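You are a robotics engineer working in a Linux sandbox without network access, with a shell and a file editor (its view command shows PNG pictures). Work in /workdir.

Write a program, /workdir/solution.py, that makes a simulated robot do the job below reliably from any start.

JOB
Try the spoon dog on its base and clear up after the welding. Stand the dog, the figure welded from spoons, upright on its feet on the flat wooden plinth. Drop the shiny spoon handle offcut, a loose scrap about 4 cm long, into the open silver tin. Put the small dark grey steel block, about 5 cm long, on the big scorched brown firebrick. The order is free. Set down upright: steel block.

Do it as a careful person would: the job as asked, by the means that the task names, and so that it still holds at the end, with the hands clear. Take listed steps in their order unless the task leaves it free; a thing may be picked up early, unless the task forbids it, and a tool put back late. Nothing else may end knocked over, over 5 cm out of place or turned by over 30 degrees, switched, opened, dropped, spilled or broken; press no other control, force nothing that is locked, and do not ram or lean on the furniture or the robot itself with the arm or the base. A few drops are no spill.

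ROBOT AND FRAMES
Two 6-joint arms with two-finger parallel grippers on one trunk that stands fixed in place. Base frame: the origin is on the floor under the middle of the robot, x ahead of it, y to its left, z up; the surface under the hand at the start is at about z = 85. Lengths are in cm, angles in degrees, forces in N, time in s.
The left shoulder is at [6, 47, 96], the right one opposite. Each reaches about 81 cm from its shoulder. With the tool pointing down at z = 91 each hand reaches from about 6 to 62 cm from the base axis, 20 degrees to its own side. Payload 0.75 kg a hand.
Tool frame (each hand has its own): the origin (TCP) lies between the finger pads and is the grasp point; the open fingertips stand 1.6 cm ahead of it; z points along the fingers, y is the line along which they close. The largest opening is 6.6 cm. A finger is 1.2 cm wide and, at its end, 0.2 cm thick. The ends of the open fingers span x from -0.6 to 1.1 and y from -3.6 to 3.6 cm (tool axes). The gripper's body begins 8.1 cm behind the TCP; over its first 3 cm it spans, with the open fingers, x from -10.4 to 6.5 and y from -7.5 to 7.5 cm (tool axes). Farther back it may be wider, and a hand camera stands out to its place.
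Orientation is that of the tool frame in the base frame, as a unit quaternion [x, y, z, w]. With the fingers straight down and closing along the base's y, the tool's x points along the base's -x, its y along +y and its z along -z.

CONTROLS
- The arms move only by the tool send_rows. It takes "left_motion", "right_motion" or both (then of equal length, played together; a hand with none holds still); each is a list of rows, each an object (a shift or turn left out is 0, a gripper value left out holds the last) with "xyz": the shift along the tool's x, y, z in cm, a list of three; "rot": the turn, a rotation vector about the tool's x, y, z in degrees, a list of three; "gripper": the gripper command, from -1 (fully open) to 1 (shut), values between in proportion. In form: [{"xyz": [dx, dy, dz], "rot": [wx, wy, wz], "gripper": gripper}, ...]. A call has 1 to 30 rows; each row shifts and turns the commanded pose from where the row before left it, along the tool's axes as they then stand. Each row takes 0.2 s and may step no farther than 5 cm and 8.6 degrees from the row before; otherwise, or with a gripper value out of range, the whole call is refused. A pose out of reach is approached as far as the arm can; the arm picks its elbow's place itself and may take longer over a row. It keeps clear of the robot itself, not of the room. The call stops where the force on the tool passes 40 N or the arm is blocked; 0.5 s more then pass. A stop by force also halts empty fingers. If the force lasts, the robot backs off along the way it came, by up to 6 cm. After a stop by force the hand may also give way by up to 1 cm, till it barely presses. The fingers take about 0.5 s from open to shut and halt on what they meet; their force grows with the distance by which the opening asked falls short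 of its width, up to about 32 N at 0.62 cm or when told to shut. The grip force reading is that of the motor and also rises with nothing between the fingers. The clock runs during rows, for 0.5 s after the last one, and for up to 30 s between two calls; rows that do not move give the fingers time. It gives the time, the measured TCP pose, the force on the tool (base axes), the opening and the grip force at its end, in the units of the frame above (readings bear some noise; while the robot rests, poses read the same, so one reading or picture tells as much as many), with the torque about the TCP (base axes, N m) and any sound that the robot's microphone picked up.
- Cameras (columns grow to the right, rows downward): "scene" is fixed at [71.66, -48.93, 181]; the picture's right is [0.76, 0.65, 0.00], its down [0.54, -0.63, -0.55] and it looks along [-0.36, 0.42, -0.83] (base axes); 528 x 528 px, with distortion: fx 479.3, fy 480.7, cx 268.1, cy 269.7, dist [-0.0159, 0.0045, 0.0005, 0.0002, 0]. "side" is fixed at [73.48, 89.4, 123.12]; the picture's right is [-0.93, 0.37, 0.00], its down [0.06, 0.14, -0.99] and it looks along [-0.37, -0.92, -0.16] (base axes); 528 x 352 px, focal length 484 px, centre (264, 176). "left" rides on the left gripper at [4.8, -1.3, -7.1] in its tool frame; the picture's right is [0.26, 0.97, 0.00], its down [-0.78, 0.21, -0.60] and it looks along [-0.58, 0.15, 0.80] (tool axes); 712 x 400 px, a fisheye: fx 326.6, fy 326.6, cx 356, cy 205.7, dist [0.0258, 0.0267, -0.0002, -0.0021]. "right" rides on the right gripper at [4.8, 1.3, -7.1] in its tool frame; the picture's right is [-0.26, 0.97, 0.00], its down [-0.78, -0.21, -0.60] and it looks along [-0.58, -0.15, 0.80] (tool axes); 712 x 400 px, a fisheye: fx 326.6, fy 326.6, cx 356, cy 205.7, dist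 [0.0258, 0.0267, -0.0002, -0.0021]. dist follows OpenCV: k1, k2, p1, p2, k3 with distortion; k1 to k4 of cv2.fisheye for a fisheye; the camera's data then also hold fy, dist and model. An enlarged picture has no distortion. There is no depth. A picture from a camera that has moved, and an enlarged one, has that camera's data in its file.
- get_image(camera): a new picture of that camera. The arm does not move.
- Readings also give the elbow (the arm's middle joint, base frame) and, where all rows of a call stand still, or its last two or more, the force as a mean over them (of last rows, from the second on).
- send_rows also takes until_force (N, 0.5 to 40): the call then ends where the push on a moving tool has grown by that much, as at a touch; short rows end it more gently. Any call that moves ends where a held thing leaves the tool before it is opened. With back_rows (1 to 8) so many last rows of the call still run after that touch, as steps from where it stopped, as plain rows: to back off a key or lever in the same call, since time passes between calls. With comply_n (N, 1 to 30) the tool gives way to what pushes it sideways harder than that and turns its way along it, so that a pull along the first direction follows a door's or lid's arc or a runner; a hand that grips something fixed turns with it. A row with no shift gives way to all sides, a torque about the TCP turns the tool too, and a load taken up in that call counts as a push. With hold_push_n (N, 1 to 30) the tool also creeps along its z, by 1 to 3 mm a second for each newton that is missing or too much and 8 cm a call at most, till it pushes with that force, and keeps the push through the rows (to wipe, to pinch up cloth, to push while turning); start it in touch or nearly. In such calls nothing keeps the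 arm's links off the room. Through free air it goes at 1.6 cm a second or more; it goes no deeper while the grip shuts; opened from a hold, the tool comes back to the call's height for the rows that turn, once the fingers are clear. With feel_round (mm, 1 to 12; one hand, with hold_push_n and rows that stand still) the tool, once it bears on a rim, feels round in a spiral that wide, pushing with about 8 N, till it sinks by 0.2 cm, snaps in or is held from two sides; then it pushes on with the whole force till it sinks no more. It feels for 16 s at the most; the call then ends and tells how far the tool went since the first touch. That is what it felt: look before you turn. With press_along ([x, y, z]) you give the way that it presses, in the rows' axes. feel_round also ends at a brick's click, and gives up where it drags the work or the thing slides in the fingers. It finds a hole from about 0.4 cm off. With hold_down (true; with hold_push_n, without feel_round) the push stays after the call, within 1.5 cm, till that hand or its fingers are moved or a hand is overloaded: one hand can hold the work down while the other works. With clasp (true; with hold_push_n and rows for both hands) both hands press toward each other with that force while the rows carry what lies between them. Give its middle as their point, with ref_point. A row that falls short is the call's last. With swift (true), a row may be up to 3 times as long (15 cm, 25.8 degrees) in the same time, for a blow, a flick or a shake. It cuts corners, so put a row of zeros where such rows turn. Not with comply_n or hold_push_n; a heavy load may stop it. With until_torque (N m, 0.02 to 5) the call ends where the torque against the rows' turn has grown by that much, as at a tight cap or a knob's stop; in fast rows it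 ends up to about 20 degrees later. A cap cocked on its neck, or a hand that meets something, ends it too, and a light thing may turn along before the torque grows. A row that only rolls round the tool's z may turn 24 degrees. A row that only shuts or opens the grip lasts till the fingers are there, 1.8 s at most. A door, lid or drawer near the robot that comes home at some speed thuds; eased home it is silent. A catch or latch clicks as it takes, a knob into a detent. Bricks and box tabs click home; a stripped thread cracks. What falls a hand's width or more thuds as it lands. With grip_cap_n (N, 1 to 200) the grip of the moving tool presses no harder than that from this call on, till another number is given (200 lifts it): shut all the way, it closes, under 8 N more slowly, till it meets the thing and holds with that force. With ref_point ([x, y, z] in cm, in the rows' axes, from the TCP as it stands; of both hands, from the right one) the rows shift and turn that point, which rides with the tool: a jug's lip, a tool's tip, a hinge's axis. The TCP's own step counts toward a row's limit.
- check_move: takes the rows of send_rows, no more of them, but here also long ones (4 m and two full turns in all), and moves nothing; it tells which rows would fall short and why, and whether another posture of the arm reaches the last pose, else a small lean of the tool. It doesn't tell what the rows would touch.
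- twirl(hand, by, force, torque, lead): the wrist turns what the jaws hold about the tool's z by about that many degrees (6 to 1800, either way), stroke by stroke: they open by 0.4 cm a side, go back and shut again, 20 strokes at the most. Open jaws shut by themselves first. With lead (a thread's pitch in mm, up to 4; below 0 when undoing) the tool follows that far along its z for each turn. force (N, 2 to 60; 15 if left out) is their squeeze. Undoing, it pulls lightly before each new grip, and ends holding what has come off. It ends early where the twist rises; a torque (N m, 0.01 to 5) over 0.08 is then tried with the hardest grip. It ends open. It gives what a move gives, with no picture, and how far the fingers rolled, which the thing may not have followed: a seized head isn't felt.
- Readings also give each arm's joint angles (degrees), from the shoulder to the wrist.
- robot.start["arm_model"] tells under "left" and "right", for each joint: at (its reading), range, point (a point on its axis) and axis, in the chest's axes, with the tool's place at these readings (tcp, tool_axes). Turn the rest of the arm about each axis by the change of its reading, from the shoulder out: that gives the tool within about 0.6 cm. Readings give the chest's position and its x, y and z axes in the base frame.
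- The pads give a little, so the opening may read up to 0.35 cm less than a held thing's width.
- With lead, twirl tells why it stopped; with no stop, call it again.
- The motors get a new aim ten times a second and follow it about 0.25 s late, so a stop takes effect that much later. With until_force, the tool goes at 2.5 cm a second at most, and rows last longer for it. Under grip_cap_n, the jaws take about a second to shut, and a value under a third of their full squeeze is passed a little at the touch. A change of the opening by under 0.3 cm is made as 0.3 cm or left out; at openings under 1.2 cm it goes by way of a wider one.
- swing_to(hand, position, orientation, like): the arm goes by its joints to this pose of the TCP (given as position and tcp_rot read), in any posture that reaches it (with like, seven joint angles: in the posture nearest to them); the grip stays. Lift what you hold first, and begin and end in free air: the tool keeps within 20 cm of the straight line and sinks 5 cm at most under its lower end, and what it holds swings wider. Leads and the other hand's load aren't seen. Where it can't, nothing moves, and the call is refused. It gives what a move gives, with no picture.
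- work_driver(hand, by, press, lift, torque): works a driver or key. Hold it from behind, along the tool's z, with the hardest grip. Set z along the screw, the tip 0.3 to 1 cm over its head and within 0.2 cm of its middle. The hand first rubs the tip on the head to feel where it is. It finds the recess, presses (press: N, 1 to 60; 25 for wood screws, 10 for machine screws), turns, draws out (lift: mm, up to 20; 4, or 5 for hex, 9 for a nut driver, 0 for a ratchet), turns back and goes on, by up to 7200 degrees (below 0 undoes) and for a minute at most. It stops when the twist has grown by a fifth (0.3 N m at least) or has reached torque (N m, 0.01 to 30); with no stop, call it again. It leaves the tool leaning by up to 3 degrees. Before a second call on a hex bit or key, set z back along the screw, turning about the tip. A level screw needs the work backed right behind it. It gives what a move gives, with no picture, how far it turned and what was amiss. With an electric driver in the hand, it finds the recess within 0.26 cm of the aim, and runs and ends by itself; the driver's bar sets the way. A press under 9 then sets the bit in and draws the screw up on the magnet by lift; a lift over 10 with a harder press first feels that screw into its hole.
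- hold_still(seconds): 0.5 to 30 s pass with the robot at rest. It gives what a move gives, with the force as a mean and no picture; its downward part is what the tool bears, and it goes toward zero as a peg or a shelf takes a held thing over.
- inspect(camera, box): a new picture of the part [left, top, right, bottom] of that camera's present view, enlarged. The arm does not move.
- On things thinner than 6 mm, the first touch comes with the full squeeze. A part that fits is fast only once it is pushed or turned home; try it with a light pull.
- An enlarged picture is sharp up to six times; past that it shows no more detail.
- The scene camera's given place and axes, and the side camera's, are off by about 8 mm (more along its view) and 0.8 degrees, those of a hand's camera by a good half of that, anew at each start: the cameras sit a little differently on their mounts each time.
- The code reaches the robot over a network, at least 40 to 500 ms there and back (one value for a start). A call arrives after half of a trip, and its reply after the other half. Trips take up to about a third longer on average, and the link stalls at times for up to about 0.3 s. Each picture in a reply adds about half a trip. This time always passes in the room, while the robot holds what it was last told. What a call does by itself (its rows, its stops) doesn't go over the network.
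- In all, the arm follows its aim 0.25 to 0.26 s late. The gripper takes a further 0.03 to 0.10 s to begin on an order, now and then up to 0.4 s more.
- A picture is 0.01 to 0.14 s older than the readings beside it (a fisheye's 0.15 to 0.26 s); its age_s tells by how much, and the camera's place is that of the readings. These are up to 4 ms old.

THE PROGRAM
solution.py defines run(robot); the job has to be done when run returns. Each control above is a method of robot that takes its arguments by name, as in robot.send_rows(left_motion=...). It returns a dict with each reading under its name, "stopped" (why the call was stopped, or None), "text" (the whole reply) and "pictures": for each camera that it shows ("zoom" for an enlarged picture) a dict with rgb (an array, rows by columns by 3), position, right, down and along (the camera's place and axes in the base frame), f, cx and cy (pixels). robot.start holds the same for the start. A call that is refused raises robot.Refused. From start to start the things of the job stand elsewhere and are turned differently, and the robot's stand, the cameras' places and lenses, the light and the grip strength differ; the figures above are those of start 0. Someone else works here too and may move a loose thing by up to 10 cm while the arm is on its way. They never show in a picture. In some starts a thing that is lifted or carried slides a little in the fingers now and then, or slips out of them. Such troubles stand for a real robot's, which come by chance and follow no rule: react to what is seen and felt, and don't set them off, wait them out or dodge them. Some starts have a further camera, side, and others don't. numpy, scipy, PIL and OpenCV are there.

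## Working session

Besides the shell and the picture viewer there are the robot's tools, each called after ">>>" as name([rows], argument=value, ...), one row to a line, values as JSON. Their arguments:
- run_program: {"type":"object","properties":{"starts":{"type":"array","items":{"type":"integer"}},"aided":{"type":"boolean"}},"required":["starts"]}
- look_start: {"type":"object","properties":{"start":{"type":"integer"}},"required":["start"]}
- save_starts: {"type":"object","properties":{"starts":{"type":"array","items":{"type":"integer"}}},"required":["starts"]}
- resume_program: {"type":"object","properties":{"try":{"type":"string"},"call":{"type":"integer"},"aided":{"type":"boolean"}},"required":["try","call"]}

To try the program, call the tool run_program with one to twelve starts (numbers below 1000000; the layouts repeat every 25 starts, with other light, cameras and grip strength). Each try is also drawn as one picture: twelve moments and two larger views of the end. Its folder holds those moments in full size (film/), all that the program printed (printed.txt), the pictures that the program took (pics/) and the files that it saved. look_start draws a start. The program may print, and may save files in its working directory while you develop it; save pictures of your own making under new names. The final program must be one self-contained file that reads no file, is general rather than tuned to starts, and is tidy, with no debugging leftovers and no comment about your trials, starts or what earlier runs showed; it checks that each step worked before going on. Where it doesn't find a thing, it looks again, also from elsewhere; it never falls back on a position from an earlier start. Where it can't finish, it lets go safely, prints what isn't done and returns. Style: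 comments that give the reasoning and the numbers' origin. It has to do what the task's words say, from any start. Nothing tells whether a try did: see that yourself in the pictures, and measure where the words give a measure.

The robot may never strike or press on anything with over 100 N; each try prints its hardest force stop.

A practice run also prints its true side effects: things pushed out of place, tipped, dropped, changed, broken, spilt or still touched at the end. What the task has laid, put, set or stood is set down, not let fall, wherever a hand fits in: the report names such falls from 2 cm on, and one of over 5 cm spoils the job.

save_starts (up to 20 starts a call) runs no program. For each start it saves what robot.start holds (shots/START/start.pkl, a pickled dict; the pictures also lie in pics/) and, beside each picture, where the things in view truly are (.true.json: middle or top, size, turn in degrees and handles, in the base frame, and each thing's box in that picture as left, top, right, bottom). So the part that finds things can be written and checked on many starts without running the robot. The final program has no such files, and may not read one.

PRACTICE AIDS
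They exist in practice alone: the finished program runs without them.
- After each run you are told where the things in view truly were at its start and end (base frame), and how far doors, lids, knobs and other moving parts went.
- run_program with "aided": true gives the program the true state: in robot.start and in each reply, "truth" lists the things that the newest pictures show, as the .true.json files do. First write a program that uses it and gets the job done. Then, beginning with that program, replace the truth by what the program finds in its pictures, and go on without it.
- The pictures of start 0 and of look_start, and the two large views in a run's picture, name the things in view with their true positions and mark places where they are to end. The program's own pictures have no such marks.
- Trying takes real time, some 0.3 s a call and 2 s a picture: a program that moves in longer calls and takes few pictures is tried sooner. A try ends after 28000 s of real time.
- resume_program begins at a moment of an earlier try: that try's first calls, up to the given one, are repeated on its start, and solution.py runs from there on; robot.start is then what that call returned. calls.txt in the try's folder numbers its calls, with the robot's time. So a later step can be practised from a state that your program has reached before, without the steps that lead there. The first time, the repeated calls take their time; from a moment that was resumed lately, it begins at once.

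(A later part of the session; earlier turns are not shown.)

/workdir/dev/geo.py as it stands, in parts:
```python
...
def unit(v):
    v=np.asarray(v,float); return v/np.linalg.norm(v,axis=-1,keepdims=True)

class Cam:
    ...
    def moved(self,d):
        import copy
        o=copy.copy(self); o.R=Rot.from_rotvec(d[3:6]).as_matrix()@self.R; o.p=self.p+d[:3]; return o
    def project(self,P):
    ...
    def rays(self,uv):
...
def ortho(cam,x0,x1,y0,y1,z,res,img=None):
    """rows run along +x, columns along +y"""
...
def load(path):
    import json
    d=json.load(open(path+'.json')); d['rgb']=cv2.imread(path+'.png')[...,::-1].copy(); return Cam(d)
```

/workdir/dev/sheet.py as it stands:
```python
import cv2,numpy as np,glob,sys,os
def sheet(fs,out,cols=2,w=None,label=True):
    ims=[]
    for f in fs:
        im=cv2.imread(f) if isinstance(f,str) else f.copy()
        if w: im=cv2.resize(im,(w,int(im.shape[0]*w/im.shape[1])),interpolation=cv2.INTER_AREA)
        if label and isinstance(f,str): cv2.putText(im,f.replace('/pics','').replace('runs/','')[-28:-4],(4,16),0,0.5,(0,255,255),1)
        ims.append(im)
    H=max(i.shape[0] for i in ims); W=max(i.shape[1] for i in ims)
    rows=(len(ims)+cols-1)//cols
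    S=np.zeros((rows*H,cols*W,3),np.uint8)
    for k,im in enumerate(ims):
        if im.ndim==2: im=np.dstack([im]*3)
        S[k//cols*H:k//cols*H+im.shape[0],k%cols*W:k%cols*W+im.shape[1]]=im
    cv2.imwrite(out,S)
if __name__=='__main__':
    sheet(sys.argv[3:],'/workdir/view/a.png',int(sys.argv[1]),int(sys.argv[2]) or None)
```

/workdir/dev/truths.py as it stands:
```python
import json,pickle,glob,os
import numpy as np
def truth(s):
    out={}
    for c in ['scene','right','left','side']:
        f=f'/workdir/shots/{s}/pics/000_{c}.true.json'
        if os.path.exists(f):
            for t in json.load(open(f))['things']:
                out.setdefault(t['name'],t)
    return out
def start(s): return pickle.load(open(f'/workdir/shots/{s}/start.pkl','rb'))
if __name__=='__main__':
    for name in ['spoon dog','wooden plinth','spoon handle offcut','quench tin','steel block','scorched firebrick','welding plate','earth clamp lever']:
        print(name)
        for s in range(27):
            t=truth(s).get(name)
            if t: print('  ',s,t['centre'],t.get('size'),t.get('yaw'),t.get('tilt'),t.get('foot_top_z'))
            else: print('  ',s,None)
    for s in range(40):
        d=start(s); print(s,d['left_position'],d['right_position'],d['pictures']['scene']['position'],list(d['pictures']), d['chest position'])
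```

View /workdir/view/a.png

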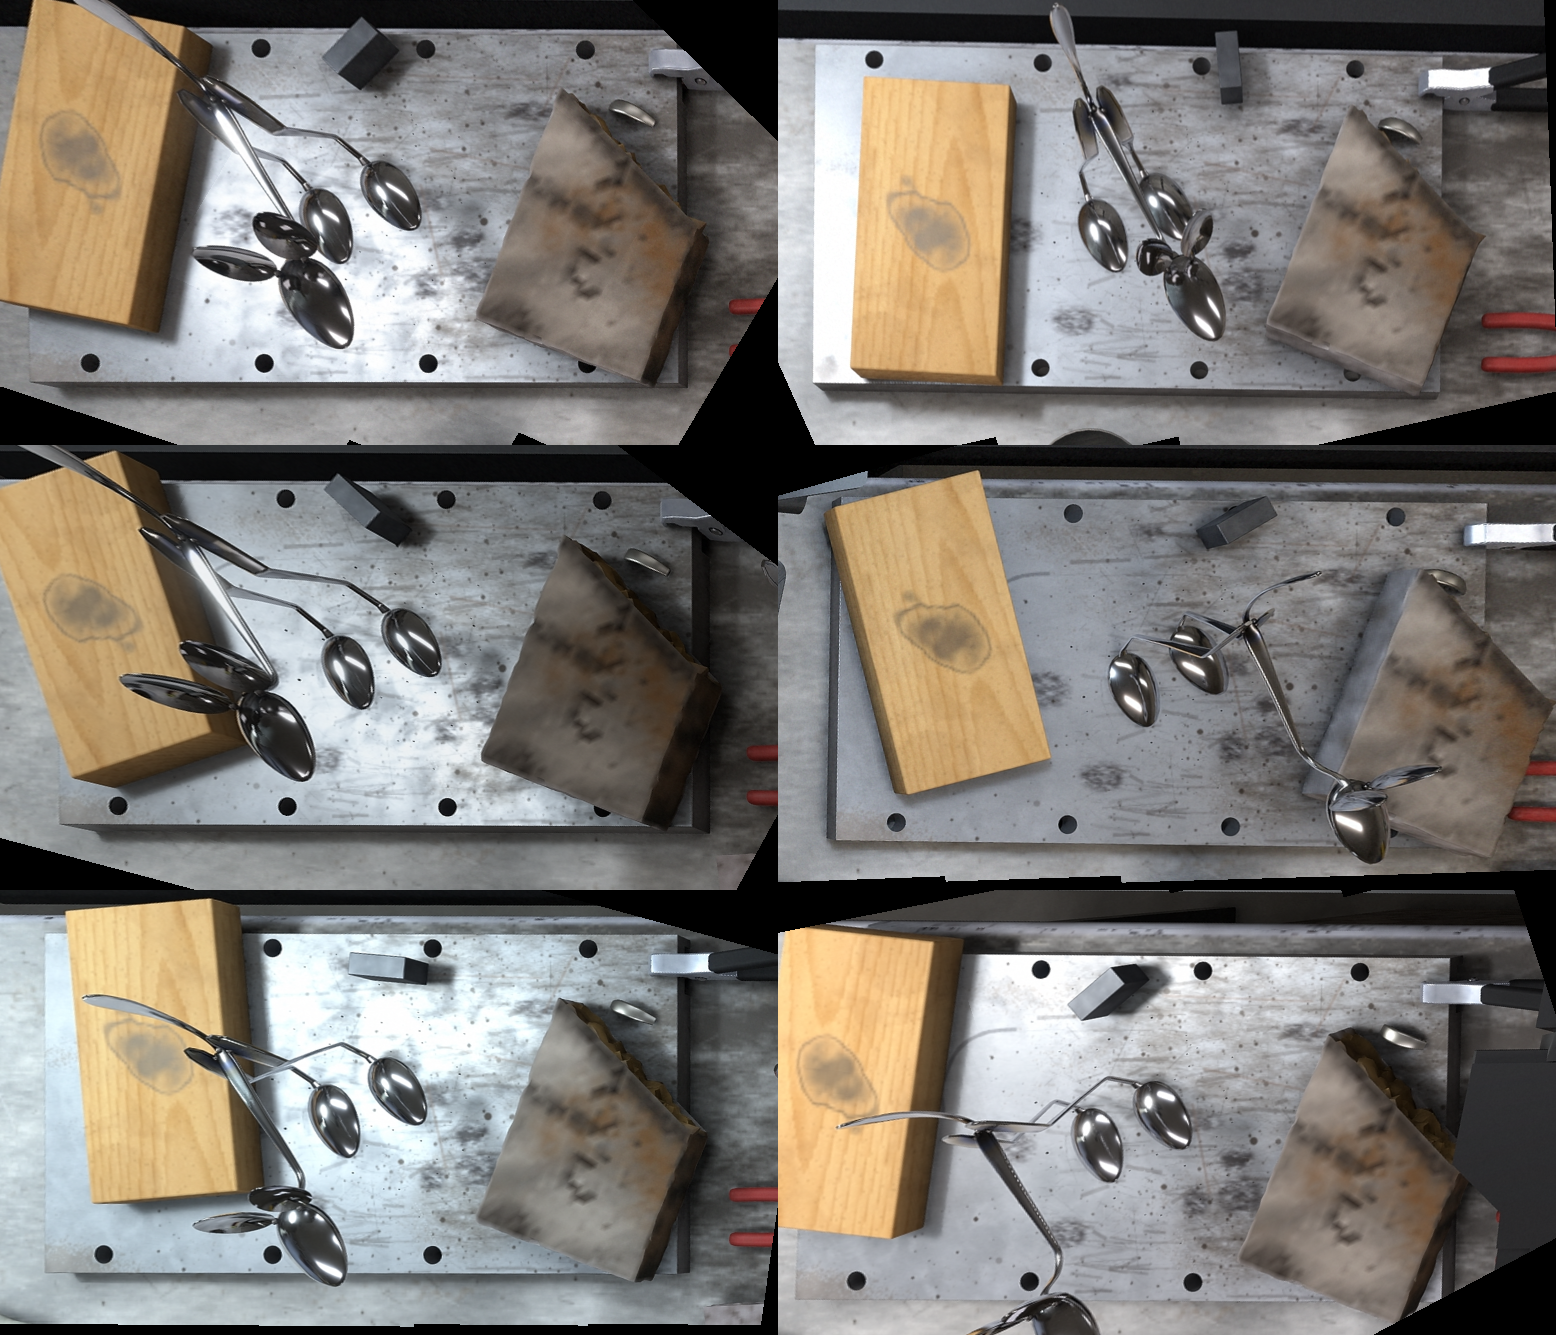

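View /workdir/view/b.png

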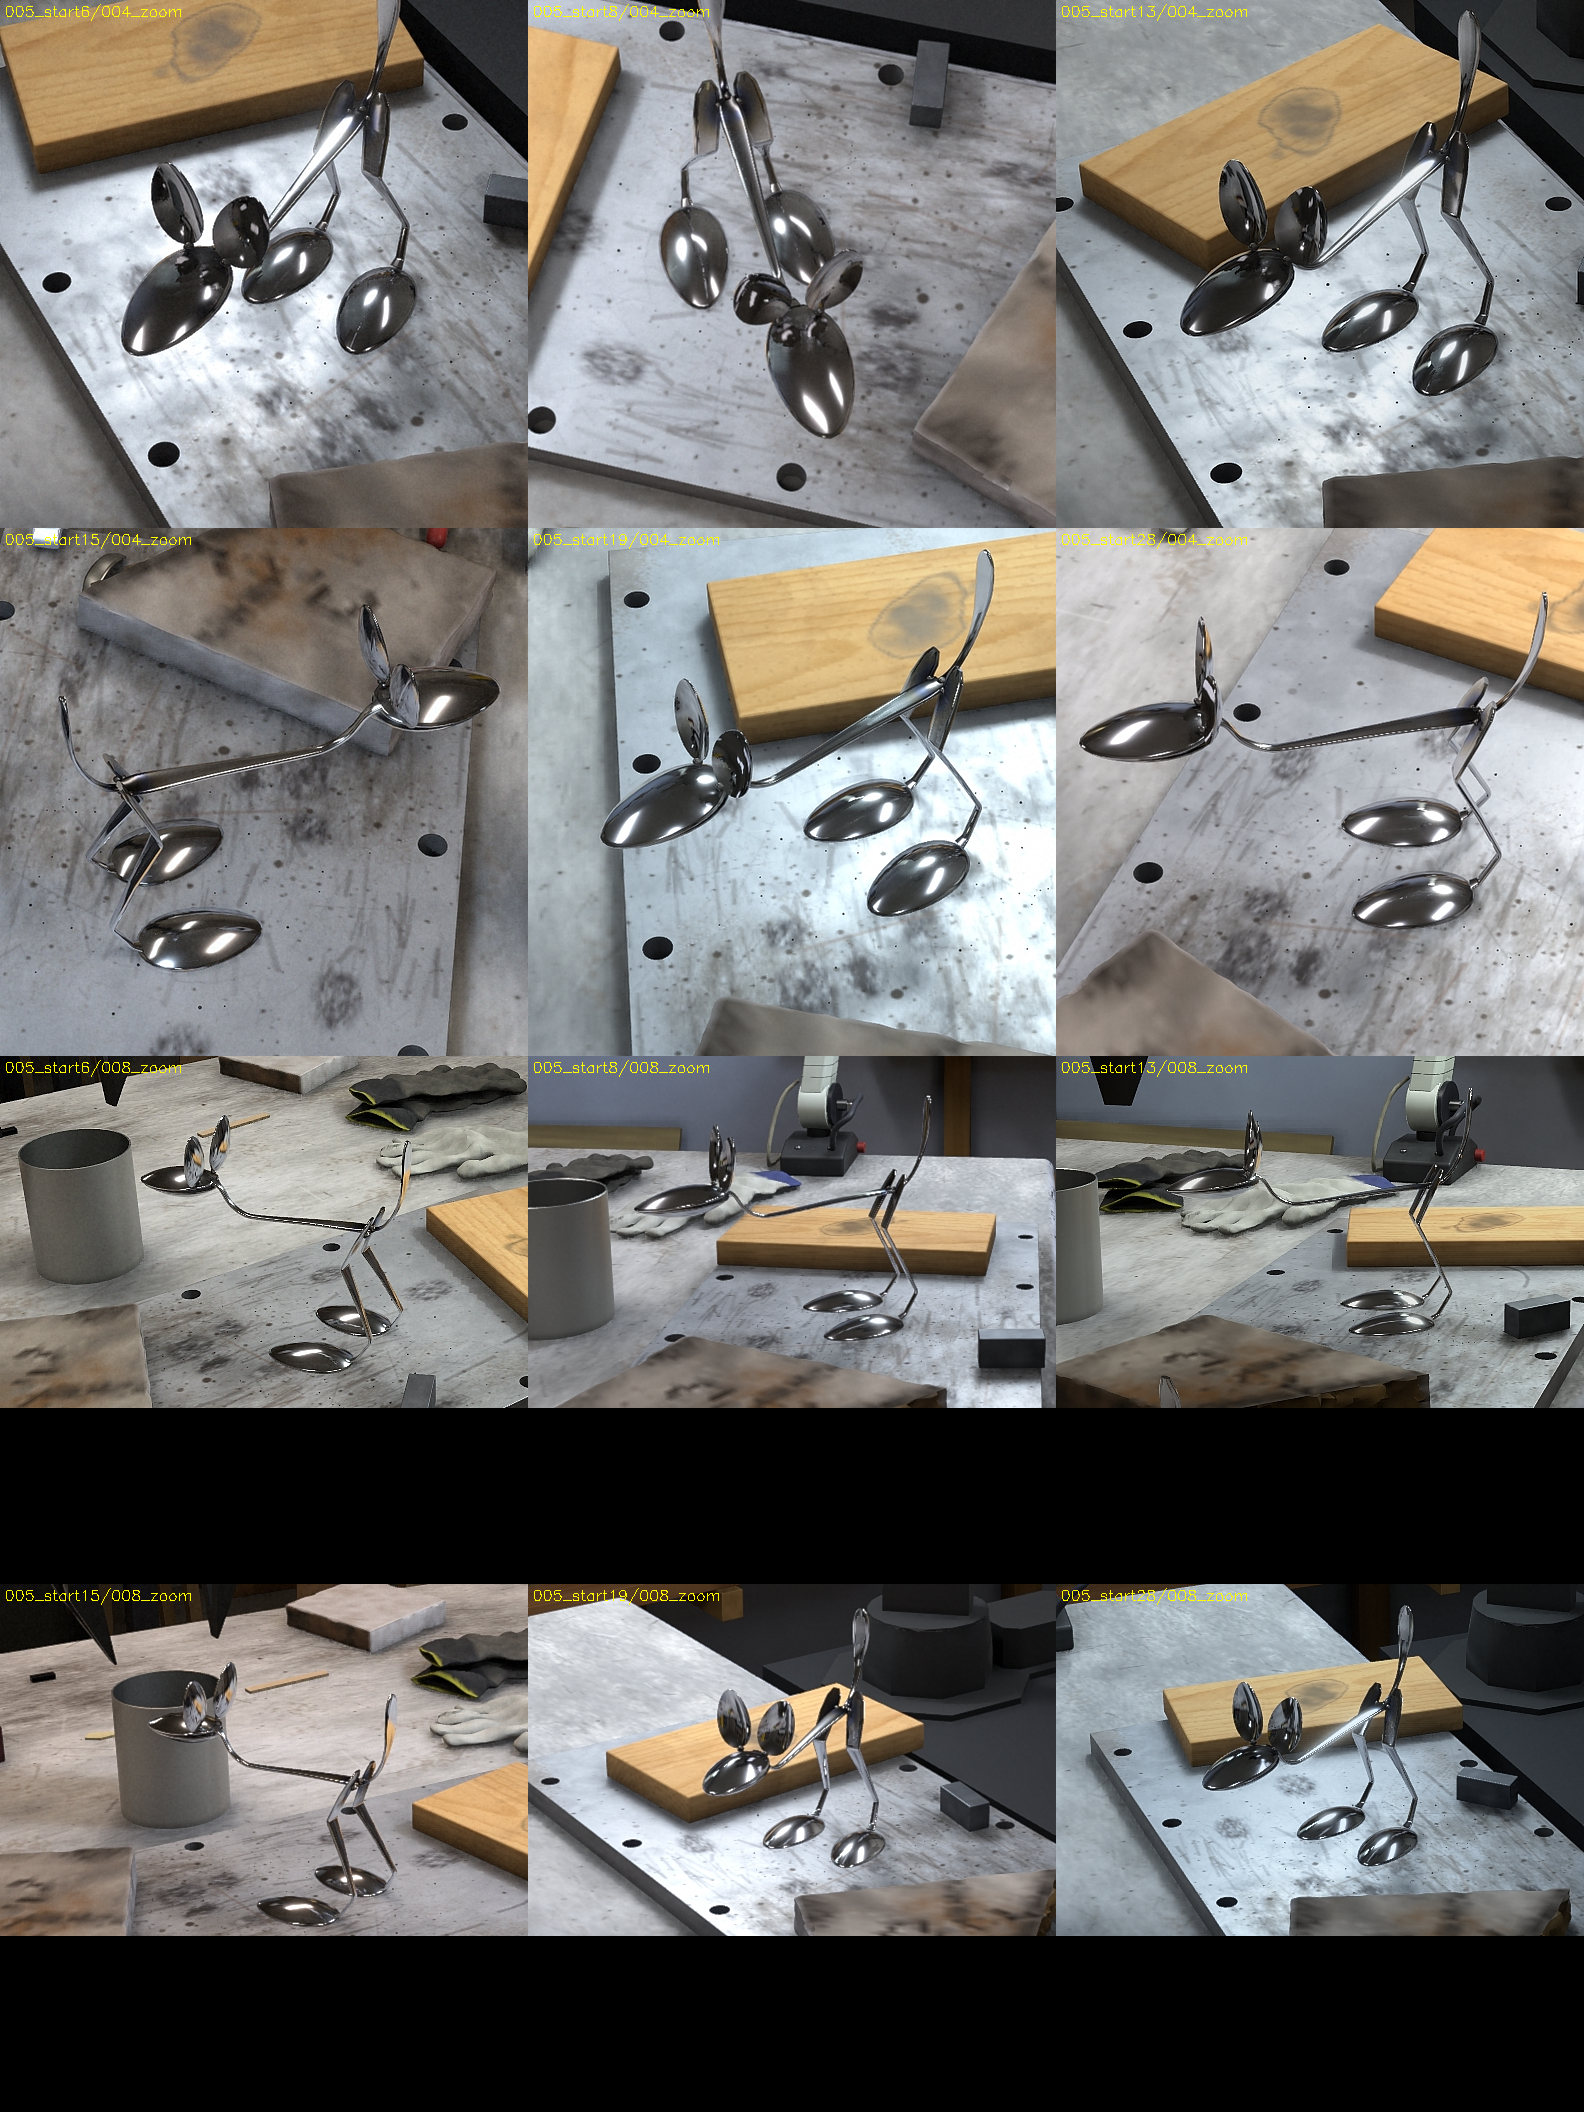

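```bash
cd /workdir; cat > dev/vis.py <<'E'
from geo import *
from scipy.ndimage import gaussian_filter1d

def sample(img,uv):
    flat=uv.reshape(-1,uv.shape[-2],2).astype(np.float32)
    out=cv2.remap(img,flat[...,0],flat[...,1],cv2.INTER_LINEAR,borderMode=cv2.BORDER_REPLICATE)
    return out.reshape(uv.shape[:-1]+img.shape[2:])
def inside(cam,uv,m=2):
    h,w=cam.rgb.shape[:2]
    return (uv[...,0]>m)&(uv[...,1]>m)&(uv[...,0]<w-1-m)&(uv[...,1]<h-1-m)
def tone(cam):
    if not hasattr(cam,'_tone'):
        cam._tone=cv2.GaussianBlur(np.log(cam.rgb.astype(np.float32)+30),(0,0),0.7)
    return cam._tone
def polyline(pts,step,closed=False):
    pts=np.asarray(pts,float)
    if closed: pts=np.vstack([pts,pts[:1]])
    L=np.r_[0,np.cumsum(np.linalg.norm(np.diff(pts,axis=0),axis=1))]
    n=max(1,int(round(L[-1]/step))); s=(np.arange(n)+0.5)*L[-1]/n
    i=np.searchsorted(L,s)-1; T=unit(pts[i+1]-pts[i])
    return np.hstack([pts[i]+T*(s-L[i])[:,None],T])
def circle(x,y,z,r,n):
    a=(np.arange(n)+0.5)*2*np.pi/n
    return np.stack([x+r*np.cos(a),y+r*np.sin(a),0*a+z,-np.sin(a),np.cos(a),0*a],1)

def fit_edges(scene,x0,sigma,reach,final=0.06,rounds=3):
    """scene(x) -> list of (cam, edges[N,6]); x is moved so that the edges lie on picture edges"""
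    x0=np.asarray(x0,float); x=x0.copy(); sigma=np.asarray(sigma,float)
    for span in np.geomspace(reach,max(4*final,reach/4),rounds):
        s=np.linspace(-span,span,41 if span<0.6 else 61)
        base=scene(x); nudged=[scene(x+1e-3*e) for e in np.eye(len(x))]
        Js,Fs=[],[]
        for k,(cam,E) in enumerate(base):
            uv=cam.project(E[:,:3]); t=unit(cam.project(E[:,:3]+0.01*E[:,3:6])-uv); n=t[:,::-1]*[-1,1]
            ppc=cam.f[0]/np.linalg.norm(E[:,:3]-cam.p,axis=1)
            J=np.stack([((m[k][0].project(m[k][1][:,:3])-uv)*n).sum(1)/ppc/1e-3 for m in nudged],1)
            line=uv[:,None]+n[:,None]*(s*ppc[:,None])[...,None]
            g=sum(sample(tone(cam),line+(n+a*t)[:,None])-sample(tone(cam),line+(a*t-n)[:,None]) for a in(-2,0,2))/3
            g=np.linalg.norm(g,axis=-1)/3**.5
            F=g*g/(g*g+0.12**2)*np.sqrt(g+0.05)*inside(cam,line)
            Js.append(J);Fs.append(F)
        J,F=np.vstack(Js),np.vstack(Fs); d=np.zeros(len(x))
        for width in np.geomspace(span/2,max(final,span/8),12):
            K=np.exp(-0.5*((s-(J@d)[:,None])/width)**2); W=K*F
            mass=W.sum(1)/K.sum(1).clip(1e-6); aim=(W*s).sum(1)/W.sum(1).clip(1e-9)
            w=mass/(mass+0.03)/(2*width)**2
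            d=np.linalg.solve(J.T@(J*w[:,None])+np.diag(sigma**-2.),J.T@(w*aim)+(x0-x)/sigma**2)
        x=x+d
    return x,mass,aim-J@d
def draw(cam,E,col=(0,255,0),im=None,k=1):
    if im is None: im=cv2.resize(cam.rgb[...,::-1],None,fx=k,fy=k,interpolation=cv2.INTER_CUBIC)
    for u,v in (cam.project(E[:,:3])+0.5)*k-0.5:
        if abs(u)<5000 and abs(v)<5000: cv2.circle(im,(int(round(u*8)),int(round(v*8))),6,col,-1,cv2.LINE_AA,3)
    return im
E
cat > dev/t3.py <<'E'
import sys; sys.path.insert(0,'dev')
from vis import *
from sheet import sheet
from truths import truth
import pickle
H=np.array([(x,y) for x in(-14.2,13.8) for y in(-23.25,-8.0,6.42,20.6)])
def plate(H,r=0.82,L=28.7,W=15.45):
    return np.vstack([circle(x,y,0,r,16) for x,y in H]+[polyline([(-W,-L,0),(W,-L,0),(W,L,0),(-W,L,0)],1.0,True)])
def mv(c,x,pivot):
    o=c.moved(np.zeros(6)); Q=Rot.from_rotvec(x[3:6]).as_matrix(); o.R=Q@c.R; o.p=pivot+Q@(c.p-pivot)+x[:3]; tone(c); o._tone=c._tone; return o
def holes_shift(cams,pc):
    res=0.15; box=(pc[0]-24,pc[0]+24,pc[1]-36,pc[1]+36); acc=0;w=0
    for c in cams:
        im,ok=ortho(c,*box,87,res,tone(c).mean(2)); acc=acc+im*ok; w=w+ok
    g=(acc/np.maximum(w,1)).astype(np.float32)
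    yy,xx=np.mgrid[-9:10,-9:10]*res; r=np.hypot(xx,yy); T=np.clip((r-0.82)/0.2,-1,1).astype(np.float32)
    m=cv2.matchTemplate(np.pad(g,9,mode='edge'),T,cv2.TM_CCOEFF_NORMED).clip(0)**3
    m=cv2.dilate(m,np.ones((7,7))); m=cv2.GaussianBlur(m,(0,0),1.5)
    best=(0,)
    for yaw in np.radians(np.arange(-3,3.1,1)):
        Hh=H@np.array([[np.cos(yaw),np.sin(yaw)],[-np.sin(yaw),np.cos(yaw)]])
        sc=sum(np.roll(m,(-int(round(x/res)),-int(round(y/res))),(0,1)) for x,y in Hh)
        i,j=np.unravel_index(sc.argmax(),sc.shape)
        if sc.max()>best[0]: best=(sc.max(),box[0]+i*res,box[2]+j*res,yaw)
    return best
data={}
for s,R,ks,dk in [(s,f'runs/005_start{s}/pics/',ks,dk) for s in (6,8,13,15,19,28) for ks,dk in (((1,2,3),4),((5,6,7),8))]+[(0,'runs/004_start0/pics/',(1,2,3),2)]:
    pc=np.array(truth(s)['welding plate']['centre'])+[0,0,1]; pc[0]=round(pc[0]-38.75,0)+38.75
    cams=[load(R+'%03d_zoom'%k) for k in ks]
    sc,x,y,yaw=holes_shift(cams,pc)
    x0=np.r_[pc[0]-x,pc[1]-y,0,0,0,-yaw]
    data[(s,ks[0])]=[cams,pc,x0,load(R+'%03d_zoom'%dk)]
rad,L,W=0.82,28.7,15.45
for it in range(3):
    for key,(cams,pc,x0,_) in data.items():
        E=plate(H,rad); E[:,:3]+=pc
        x,mass,res=fit_edges(lambda x:[(mv(c,x,pc),E) for c in cams],x0,[2,2,2,.03,.03,.03],0.7)
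        data[key][2]=x
        if it==2: print(key,np.round(x[:3],2),np.round(np.degrees(x[3:]),2),np.round(mass.mean(),3))
    views=[(mv(c,x,pc),pc) for key,(cams,pc,x,_) in data.items() for c in cams if key[1]==1]
    p,mass,res=fit_edges(lambda p:[(c,plate(p[:16].reshape(8,2),p[16])+np.r_[pc,0,0,0]) for c,pc in views],np.r_[H.ravel(),rad],np.ones(17),0.4)
    H=p[:16].reshape(8,2); rad=p[16]; print(np.round(p,2))
pickle.dump({k:([mv(c,x,pc) for c in cams],pc,mv(d,x,pc)) for k,(cams,pc,x,d) in data.items()},open('dev/cal.pkl','wb'))
E=plate(H,rad)
sheet([draw(mv(data[k][0][i],data[k][2],data[k][1]),E+np.r_[data[k][1],0,0,0]) for k,i in [((6,1),0),((15,1),1),((8,1),2),((6,5),1),((8,5),1),((19,5),1)]],'view/a.png',3)
E
python3 dev/t3.py
```

```text
[-13.97 -23.29 -14.1   -8.   -14.1    6.46 -14.13  20.59  13.79 -23.32
  13.79  -8.02  13.79   6.48  13.81  20.57   0.8 ]
[-13.96 -23.3  -14.05  -7.99 -14.03   6.49 -14.07  20.6   13.8  -23.34
  13.79  -8.02  13.79   6.49  13.8   20.58   0.8 ]
(6, 1) [ 0.81  0.23 -1.2 ] [ 0.21 -0.9   0.08] 0.223
(6, 5) [0.18 0.44 0.56] [-0.01 -0.1   0.06] 0.34
(8, 1) [1.23 1.67 1.67] [ 0.75 -1.17  0.61] 0.26
(8, 5) [-0.52  1.5   0.35] [ 0.38  0.33 -0.15] 0.304
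(13, 1) [ 1.4  -0.21  0.4 ] [ 0.   -0.48  0.27] 0.351
(13, 5) [ -0.25 -13.67  -0.62] [-0.49  0.23 -0.55] 0.346
(15, 1) [-0.47 -1.1  -0.34] [-0.59 -0.35  0.74] 0.239
(15, 5) [-17.9   -0.88   1.24] [-0.31  1.98  1.27] 0.09
(19, 1) [0.99 1.5  1.05] [ 0.15 -0.01  0.1 ] 0.301
(19, 5) [-0.23 -0.07  1.  ] [-0.26  0.31  0.07] 0.478
(28, 1) [-1.44  1.97  0.25] [0.74 1.34 0.59] 0.283
(28, 5) [-0.68 -0.36  0.56] [-0.07 -0.02 -0.39] 0.532
(0, 1) [ 0.77  1.72 -1.39] [ 0.34 -0.27 -0.02] 0.242
[-13.96 -23.29 -14.03  -7.99 -14.     6.5  -14.04  20.6   13.8  -23.34
  13.79  -8.02  13.79   6.49  13.81  20.59   0.8 ]
```

View /workdir/view/a.png

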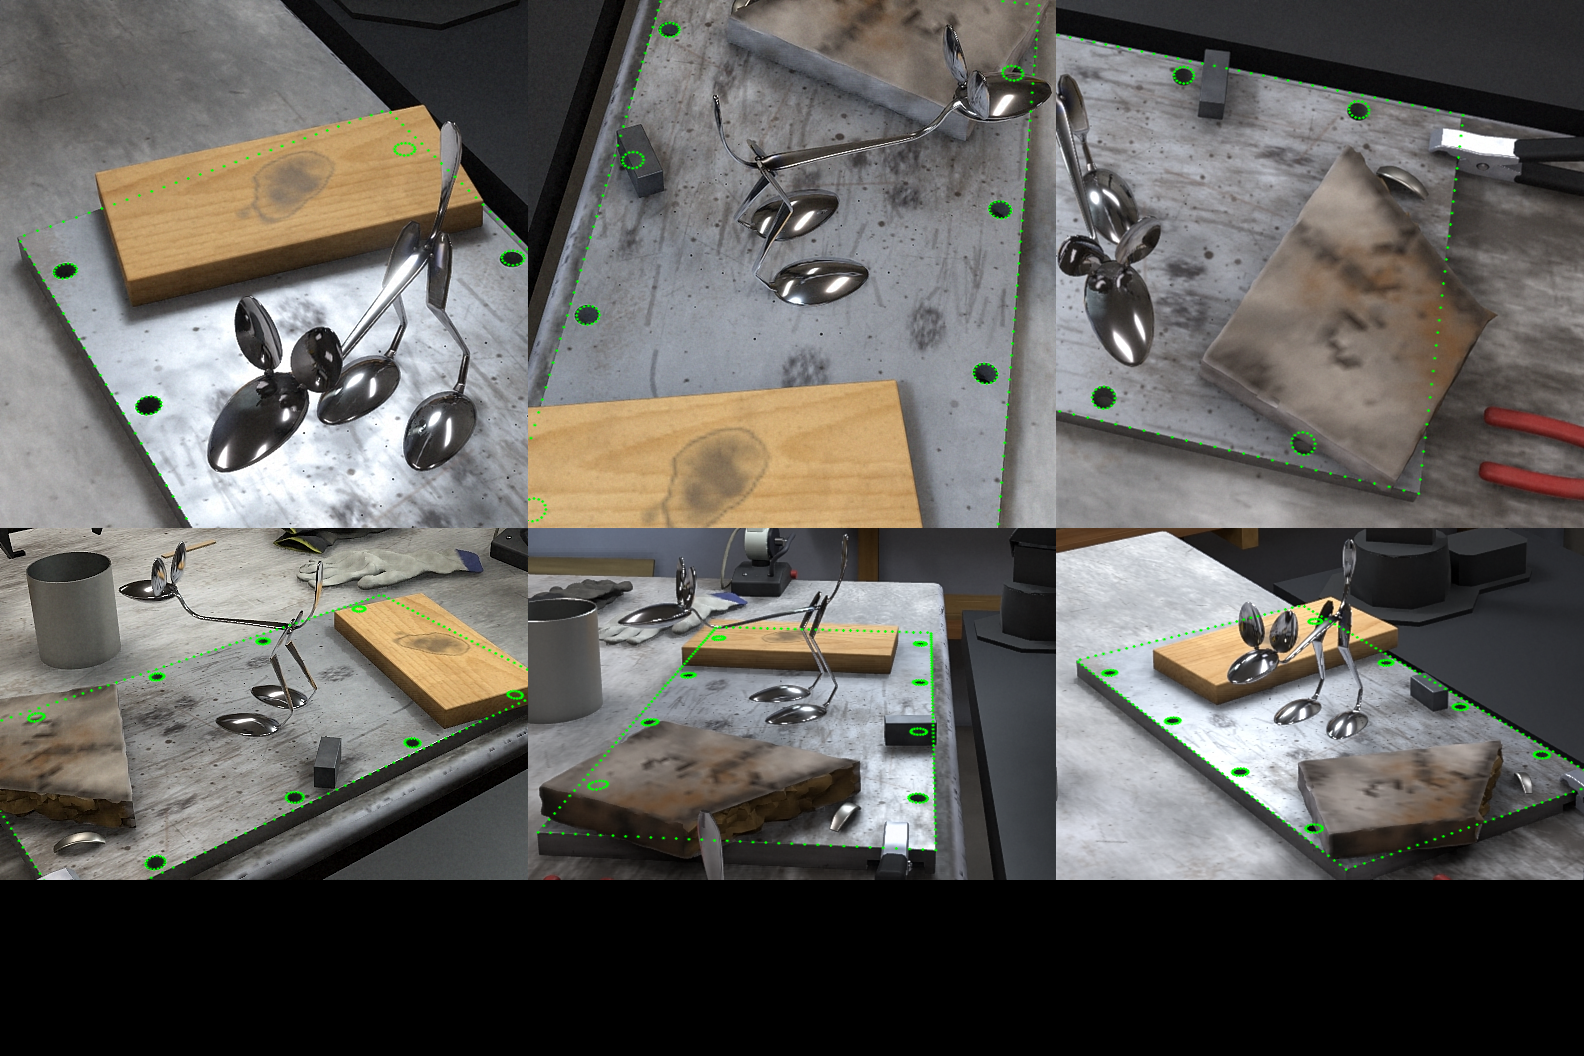

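```bash
cd /workdir; sed -i 's/^H=np.array(\[(x,y) for x in(-14.2,13.8).*/H=np.array([(x,y) for x in(-13.85,13.85) for y in(-23.33,-8.0,6.5,20.6)])/' dev/t3.py; python3 dev/t3.py | tail -16 | grep -v ', 5)'; cat > dev/t4.py <<'E'
import sys; sys.path.insert(0,'dev')
from vis import *
import pickle
cal=pickle.load(open('dev/cal.pkl','rb'))
obs={6:dict(nose=(125,350),Ltoe=(342,350),Rtoe=(245,300),Lank=(405,232),Rank=(337,193),Lknee=(372,174),Lheel=(400,267),Rheel=(328,230),hip=(366,107),Ltop=(380,94),Rtop=(348,83),Rear=(160,165),Lear=(250,197)),
15:dict(tail=(63,170),hip=(120,260),neck=(328,218),hback=(380,177),nose=(498,160),Rheel=(138,417),Rtoe=(261,402),Ltoe=(221,308),Rank=(115,392),Rknee=(159,318),Lank=(93,330),Lear=(366,77),Rear=(403,137)),
19:dict(tail=(459,23),hip=(417,155),neck=(244,253),nose=(75,315),Ltoe=(343,380),Lheel=(437,317),Rtoe=(277,305),Rheel=(384,257),Lank=(452,279),Rank=(403,224),Lknee=(407,208),Rknee=(378,186),Ltop=(429,142),Rtop=(407,120),Rear=(157,152),Lear=(205,203),Rearb=(176,233)),
28:dict(tail=(488,66),hip=(427,186),neck=(213,219),hback=(162,195),nose=(24,216),Ltoe=(297,380),Lheel=(418,362),Rtoe=(287,298),Rheel=(405,291),Lank=(443,328),Rank=(432,267),Lknee=(402,246),Rear=(146,90),Lear=(154,150),Ltop=(434,176),Rtop=(426,152)),
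8:dict(nose=(300,435),Rtoe=(177,306),Rheel=(158,207),Lheel=(246,193),Rank=(156,170),Lank=(239,160),Rknee=(176,152),Lknee=(232,140),hip=(197,100),Rtop=(179,80),Ltop=(215,72),Rear=(218,285),Lear=(325,253),Rearb=(266,316),Learb=(284,310))}
obs[6].update(Rearb=(190,243),Learb=(228,266))
Q=Rot.from_euler('z',28,degrees=True).as_matrix()
for k in sorted({k for o in obs.values() for k in o}):
    A=[];b=[]
    for s,o in obs.items():
        if k in o:
            _,pc,c=cal[(s,1)]; org=pc+[4.85,3.1,0]
            d=c.rays(np.array(o[k],float))@Q; p=(c.p-org)@Q; M=np.eye(3)-np.outer(d,d); A.append(M); b.append(M@p)
    A=np.vstack(A);b=np.concatenate(b); X=np.linalg.lstsq(A,b,rcond=None)[0]
    print(k,np.round(X,2),len(b)//3,np.round(np.abs(A@X-b).max(),2))
E
python3 dev/t4.py
```

```text
  13.8   -8.01  13.8    6.51  13.82  20.63   0.8 ]
(6, 1) [ 0.79  0.14 -1.3 ] [ 0.06 -0.86  0.14] 0.244
(8, 1) [1.24 1.69 1.68] [ 0.73 -1.29  0.66] 0.291
(13, 1) [ 1.37 -0.32  0.3 ] [-0.09 -0.44  0.29] 0.367
(15, 1) [-0.46 -1.07 -0.39] [-0.52 -0.45  0.73] 0.225
(19, 1) [1.   1.41 0.95] [0.09 0.04 0.1 ] 0.281
(28, 1) [-1.4   1.95  0.22] [0.71 1.41 0.56] 0.259
(0, 1) [ 0.83  1.77 -1.58] [ 0.86 -1.28 -0.18] 0.231
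[-13.8  -23.28 -13.97  -8.   -13.93   6.49 -13.98  20.59  13.8  -23.34
  13.8   -8.01  13.8    6.51  13.81  20.63   0.8 ]
Lank [-9.76  2.31  2.03] 5 0.29
Lear [ 5.36  2.65 17.03] 5 0.35
Learb [ 5.3   1.   11.47] 2 0.09
Lheel [-8.64  2.5  -0.17] 4 0.22
Lknee [-7.55  1.36  7.95] 4 0.3
Ltoe [-1.63  3.12 -0.12] 4 0.14
Ltop [-9.29  0.95 12.19] 4 0.15
Rank [-10.02  -2.56   2.43] 5 0.18
Rear [ 5.43 -2.32 16.9 ] 5 0.31
Rearb [ 6.16 -0.27 13.2 ] 3 0.23
Rheel [-8.78 -2.83  0.22] 5 0.24
Rknee [-7.67 -1.9   7.57] 3 0.2
Rtoe [-1.88 -3.61 -0.09] 5 0.22
Rtop [-9.25 -1.09 12.2 ] 4 0.18
hback [5.17e+00 1.00e-02 1.19e+01] 2 0.17
hip [-9.12 -0.1  10.59] 5 0.12
neck [ 2.41 -0.03  9.76] 3 0.18
nose [12.15 -0.08 11.18] 5 0.26
tail [-12.02  -0.19  18.43] 3 0.02
```

```bash
cd /workdir; cat > dev/t5.py <<'E'
import sys; sys.path.insert(0,'dev')
from vis import *
from sheet import sheet
import pickle
cal=pickle.load(open('dev/cal.pkl','rb'))
def curve(P,closed=False):
    P=np.asarray(P); 
    if closed: P=np.vstack([P,P[:1]])
    return np.hstack([(P[1:]+P[:-1])/2,unit(np.diff(P,axis=0))])
def bowl(heel,tip,across,egg,n):
    heel,tip,across=map(np.asarray,(heel,tip,across)); a=np.arange(n)*2*np.pi/n
    return curve((heel+tip)/2+np.outer(np.cos(a),tip-heel)/2+np.outer(np.sin(a)*(1-egg*np.cos(a)),across),True)
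def strip(nodes,counts):
    nodes=np.array(nodes); out=[]
    for s in(-1,1):
        P=nodes[:,:3]+s*nodes[:,3:]*[0,1,0]
        out.append(curve(np.vstack([np.linspace(P[i],P[i+1],n,endpoint=False) for i,n in enumerate(counts)]+[P[-1:]])))
    return np.vstack(out)
spec=dict(foot=[-8.7,2.65,0.05,-1.75,3.35,0.05,-0.2,2.05,0,0.15],head=[5.0,11.5,12.2,11.1,2.25,0.15],ear=[5.3,1.0,12.3,5.4,2.5,17,0,1.4,-0.4,0.15],
 leg=[-8.8,2.6,0.4,.25, -9.9,2.45,2.2,.25, -7.6,1.6,7.8,.6, -8.8,1.2,11,.75, -9.25,1.02,12.1,.4],
 back=[-8.8,10.6,.6, -7.5,10.5,.8, -3,10.15,.5, 2.4,9.76,.25, 3.6,10.3,.25, 5,11.6,.3],
 tail=[-9.5,10.8,.25, -10.9,12.3,.3, -11.8,14.5,.55, -12.1,16.8,.8, -12.1,18.2,.4])
keys=list(spec); sizes=np.cumsum([0]+[len(spec[k]) for k in keys])
def dog(p):
    g={k:p[sizes[i]:sizes[i+1]] for i,k in enumerate(keys)}
    f,h,e=g['foot'],g['head'],g['ear']
    side=np.vstack([bowl(f[:3],f[3:6],f[6:9],f[9],36),bowl(e[:3],e[3:6],e[6:9],e[9],24),strip(g['leg'].reshape(-1,4),[3,10,6,2])])
    mid=np.vstack([bowl([h[0],0,h[1]],[h[2],0,h[3]],[0,h[4],0],h[5],36),strip(np.insert(g['back'].reshape(-1,3),1,0,1),[3,9,10,3,3]),strip(np.insert(g['tail'].reshape(-1,3),1,0,1),[4,5,5,3])])
    return np.vstack([side,side*[1,-1,1,1,-1,1],mid])
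def place(E,x):
    Q=Rot.from_euler('z',x[3]).as_matrix(); return np.hstack([E[:,:3]@Q.T+x[:3],E[:,3:]@Q.T])
p=np.concatenate([spec[k] for k in keys]).astype(float)
views=[(k,v[2],np.r_[v[1]+[4.85,3.1-0.15,0],np.radians(28)]) for k,v in cal.items() if k not in((13,5),(15,5))]
for it in range(4):
    E=dog(p)
    for i,(k,c,x) in enumerate(views):
        x2,m,r=fit_edges(lambda y:[(c,place(E,y))],x,[.3,.3,.05,.01],0.4)
        views[i]=(k,c,x2)
        if it==3: print(k,np.round(x2[:3]-cal[k][1],2),np.round(np.degrees(x2[3]),1),m.mean().round(3))
    p,m,r=fit_edges(lambda q:[(c,place(dog(q),x)) for k,c,x in views],p,np.ones(len(p))*0.2,0.35,final=0.04)
for i,k in enumerate(keys): print(k,np.round(p[sizes[i]:sizes[i+1]],2).tolist())
E=dog(p); print(E[:,:3].min(0),E[:,:3].max(0))
ims=[]
for k,c,x in views:
    if k in((6,1),(8,1),(15,1),(19,1)): ims.append(draw(c,place(E,x),k=1.5))
sheet(ims,'view/a.png',2)
E
python3 dev/t5.py
```

```text
(6, 1) [ 4.92  3.1  -0.09] 28.6 0.389
(6, 5) [4.83 3.13 0.07] 28.7 0.492
(8, 1) [ 4.75  3.1  -0.03] 29.0 0.344
(8, 5) [4.99 3.04 0.03] 27.2 0.488
(13, 1) [ 4.97  3.04 -0.06] 28.4 0.476
(15, 1) [4.88 3.06 0.02] 28.2 0.333
(19, 1) [4.94 3.02 0.02] 28.1 0.424
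(19, 5) [ 4.88  3.01 -0.02] 28.7 0.493
(28, 1) [4.93 3.   0.03] 27.6 0.396
(28, 5) [ 4.94  3.   -0.01] 28.1 0.521
(0, 1) [ 4.76  2.97 -0.03] 29.2 0.287
foot [-8.6, 3.0, 0.01, -1.79, 3.22, -0.02, 0.27, 2.04, -0.01, 0.16]
head [4.89, 11.74, 12.13, 11.14, 2.13, 0.17]
ear [5.83, 1.28, 12.35, 5.21, 2.53, 16.75, 0.07, 1.36, -0.38, 0.23]
leg [-8.76, 2.65, 0.44, 0.28, -10.12, 2.41, 2.31, 0.15, -7.37, 1.61, 7.96, 0.67, -8.76, 1.17, 10.72, 0.81, -9.39, 1.01, 12.04, 0.42]
back [-8.75, 10.59, 0.38, -7.67, 10.58, 0.67, -3.07, 10.11, 0.42, 2.46, 9.43, 0.24, 3.74, 10.23, 0.29, 4.76, 11.77, 0.28]
tail [-9.62, 10.71, 0.13, -10.96, 12.46, 0.2, -11.69, 14.43, 0.49, -11.93, 16.63, 0.84, -12.04, 18.24, 0.54]
[-12.0194837   -5.15456625  -0.01909873] [12.1049701   5.15456625 17.96968514]
```

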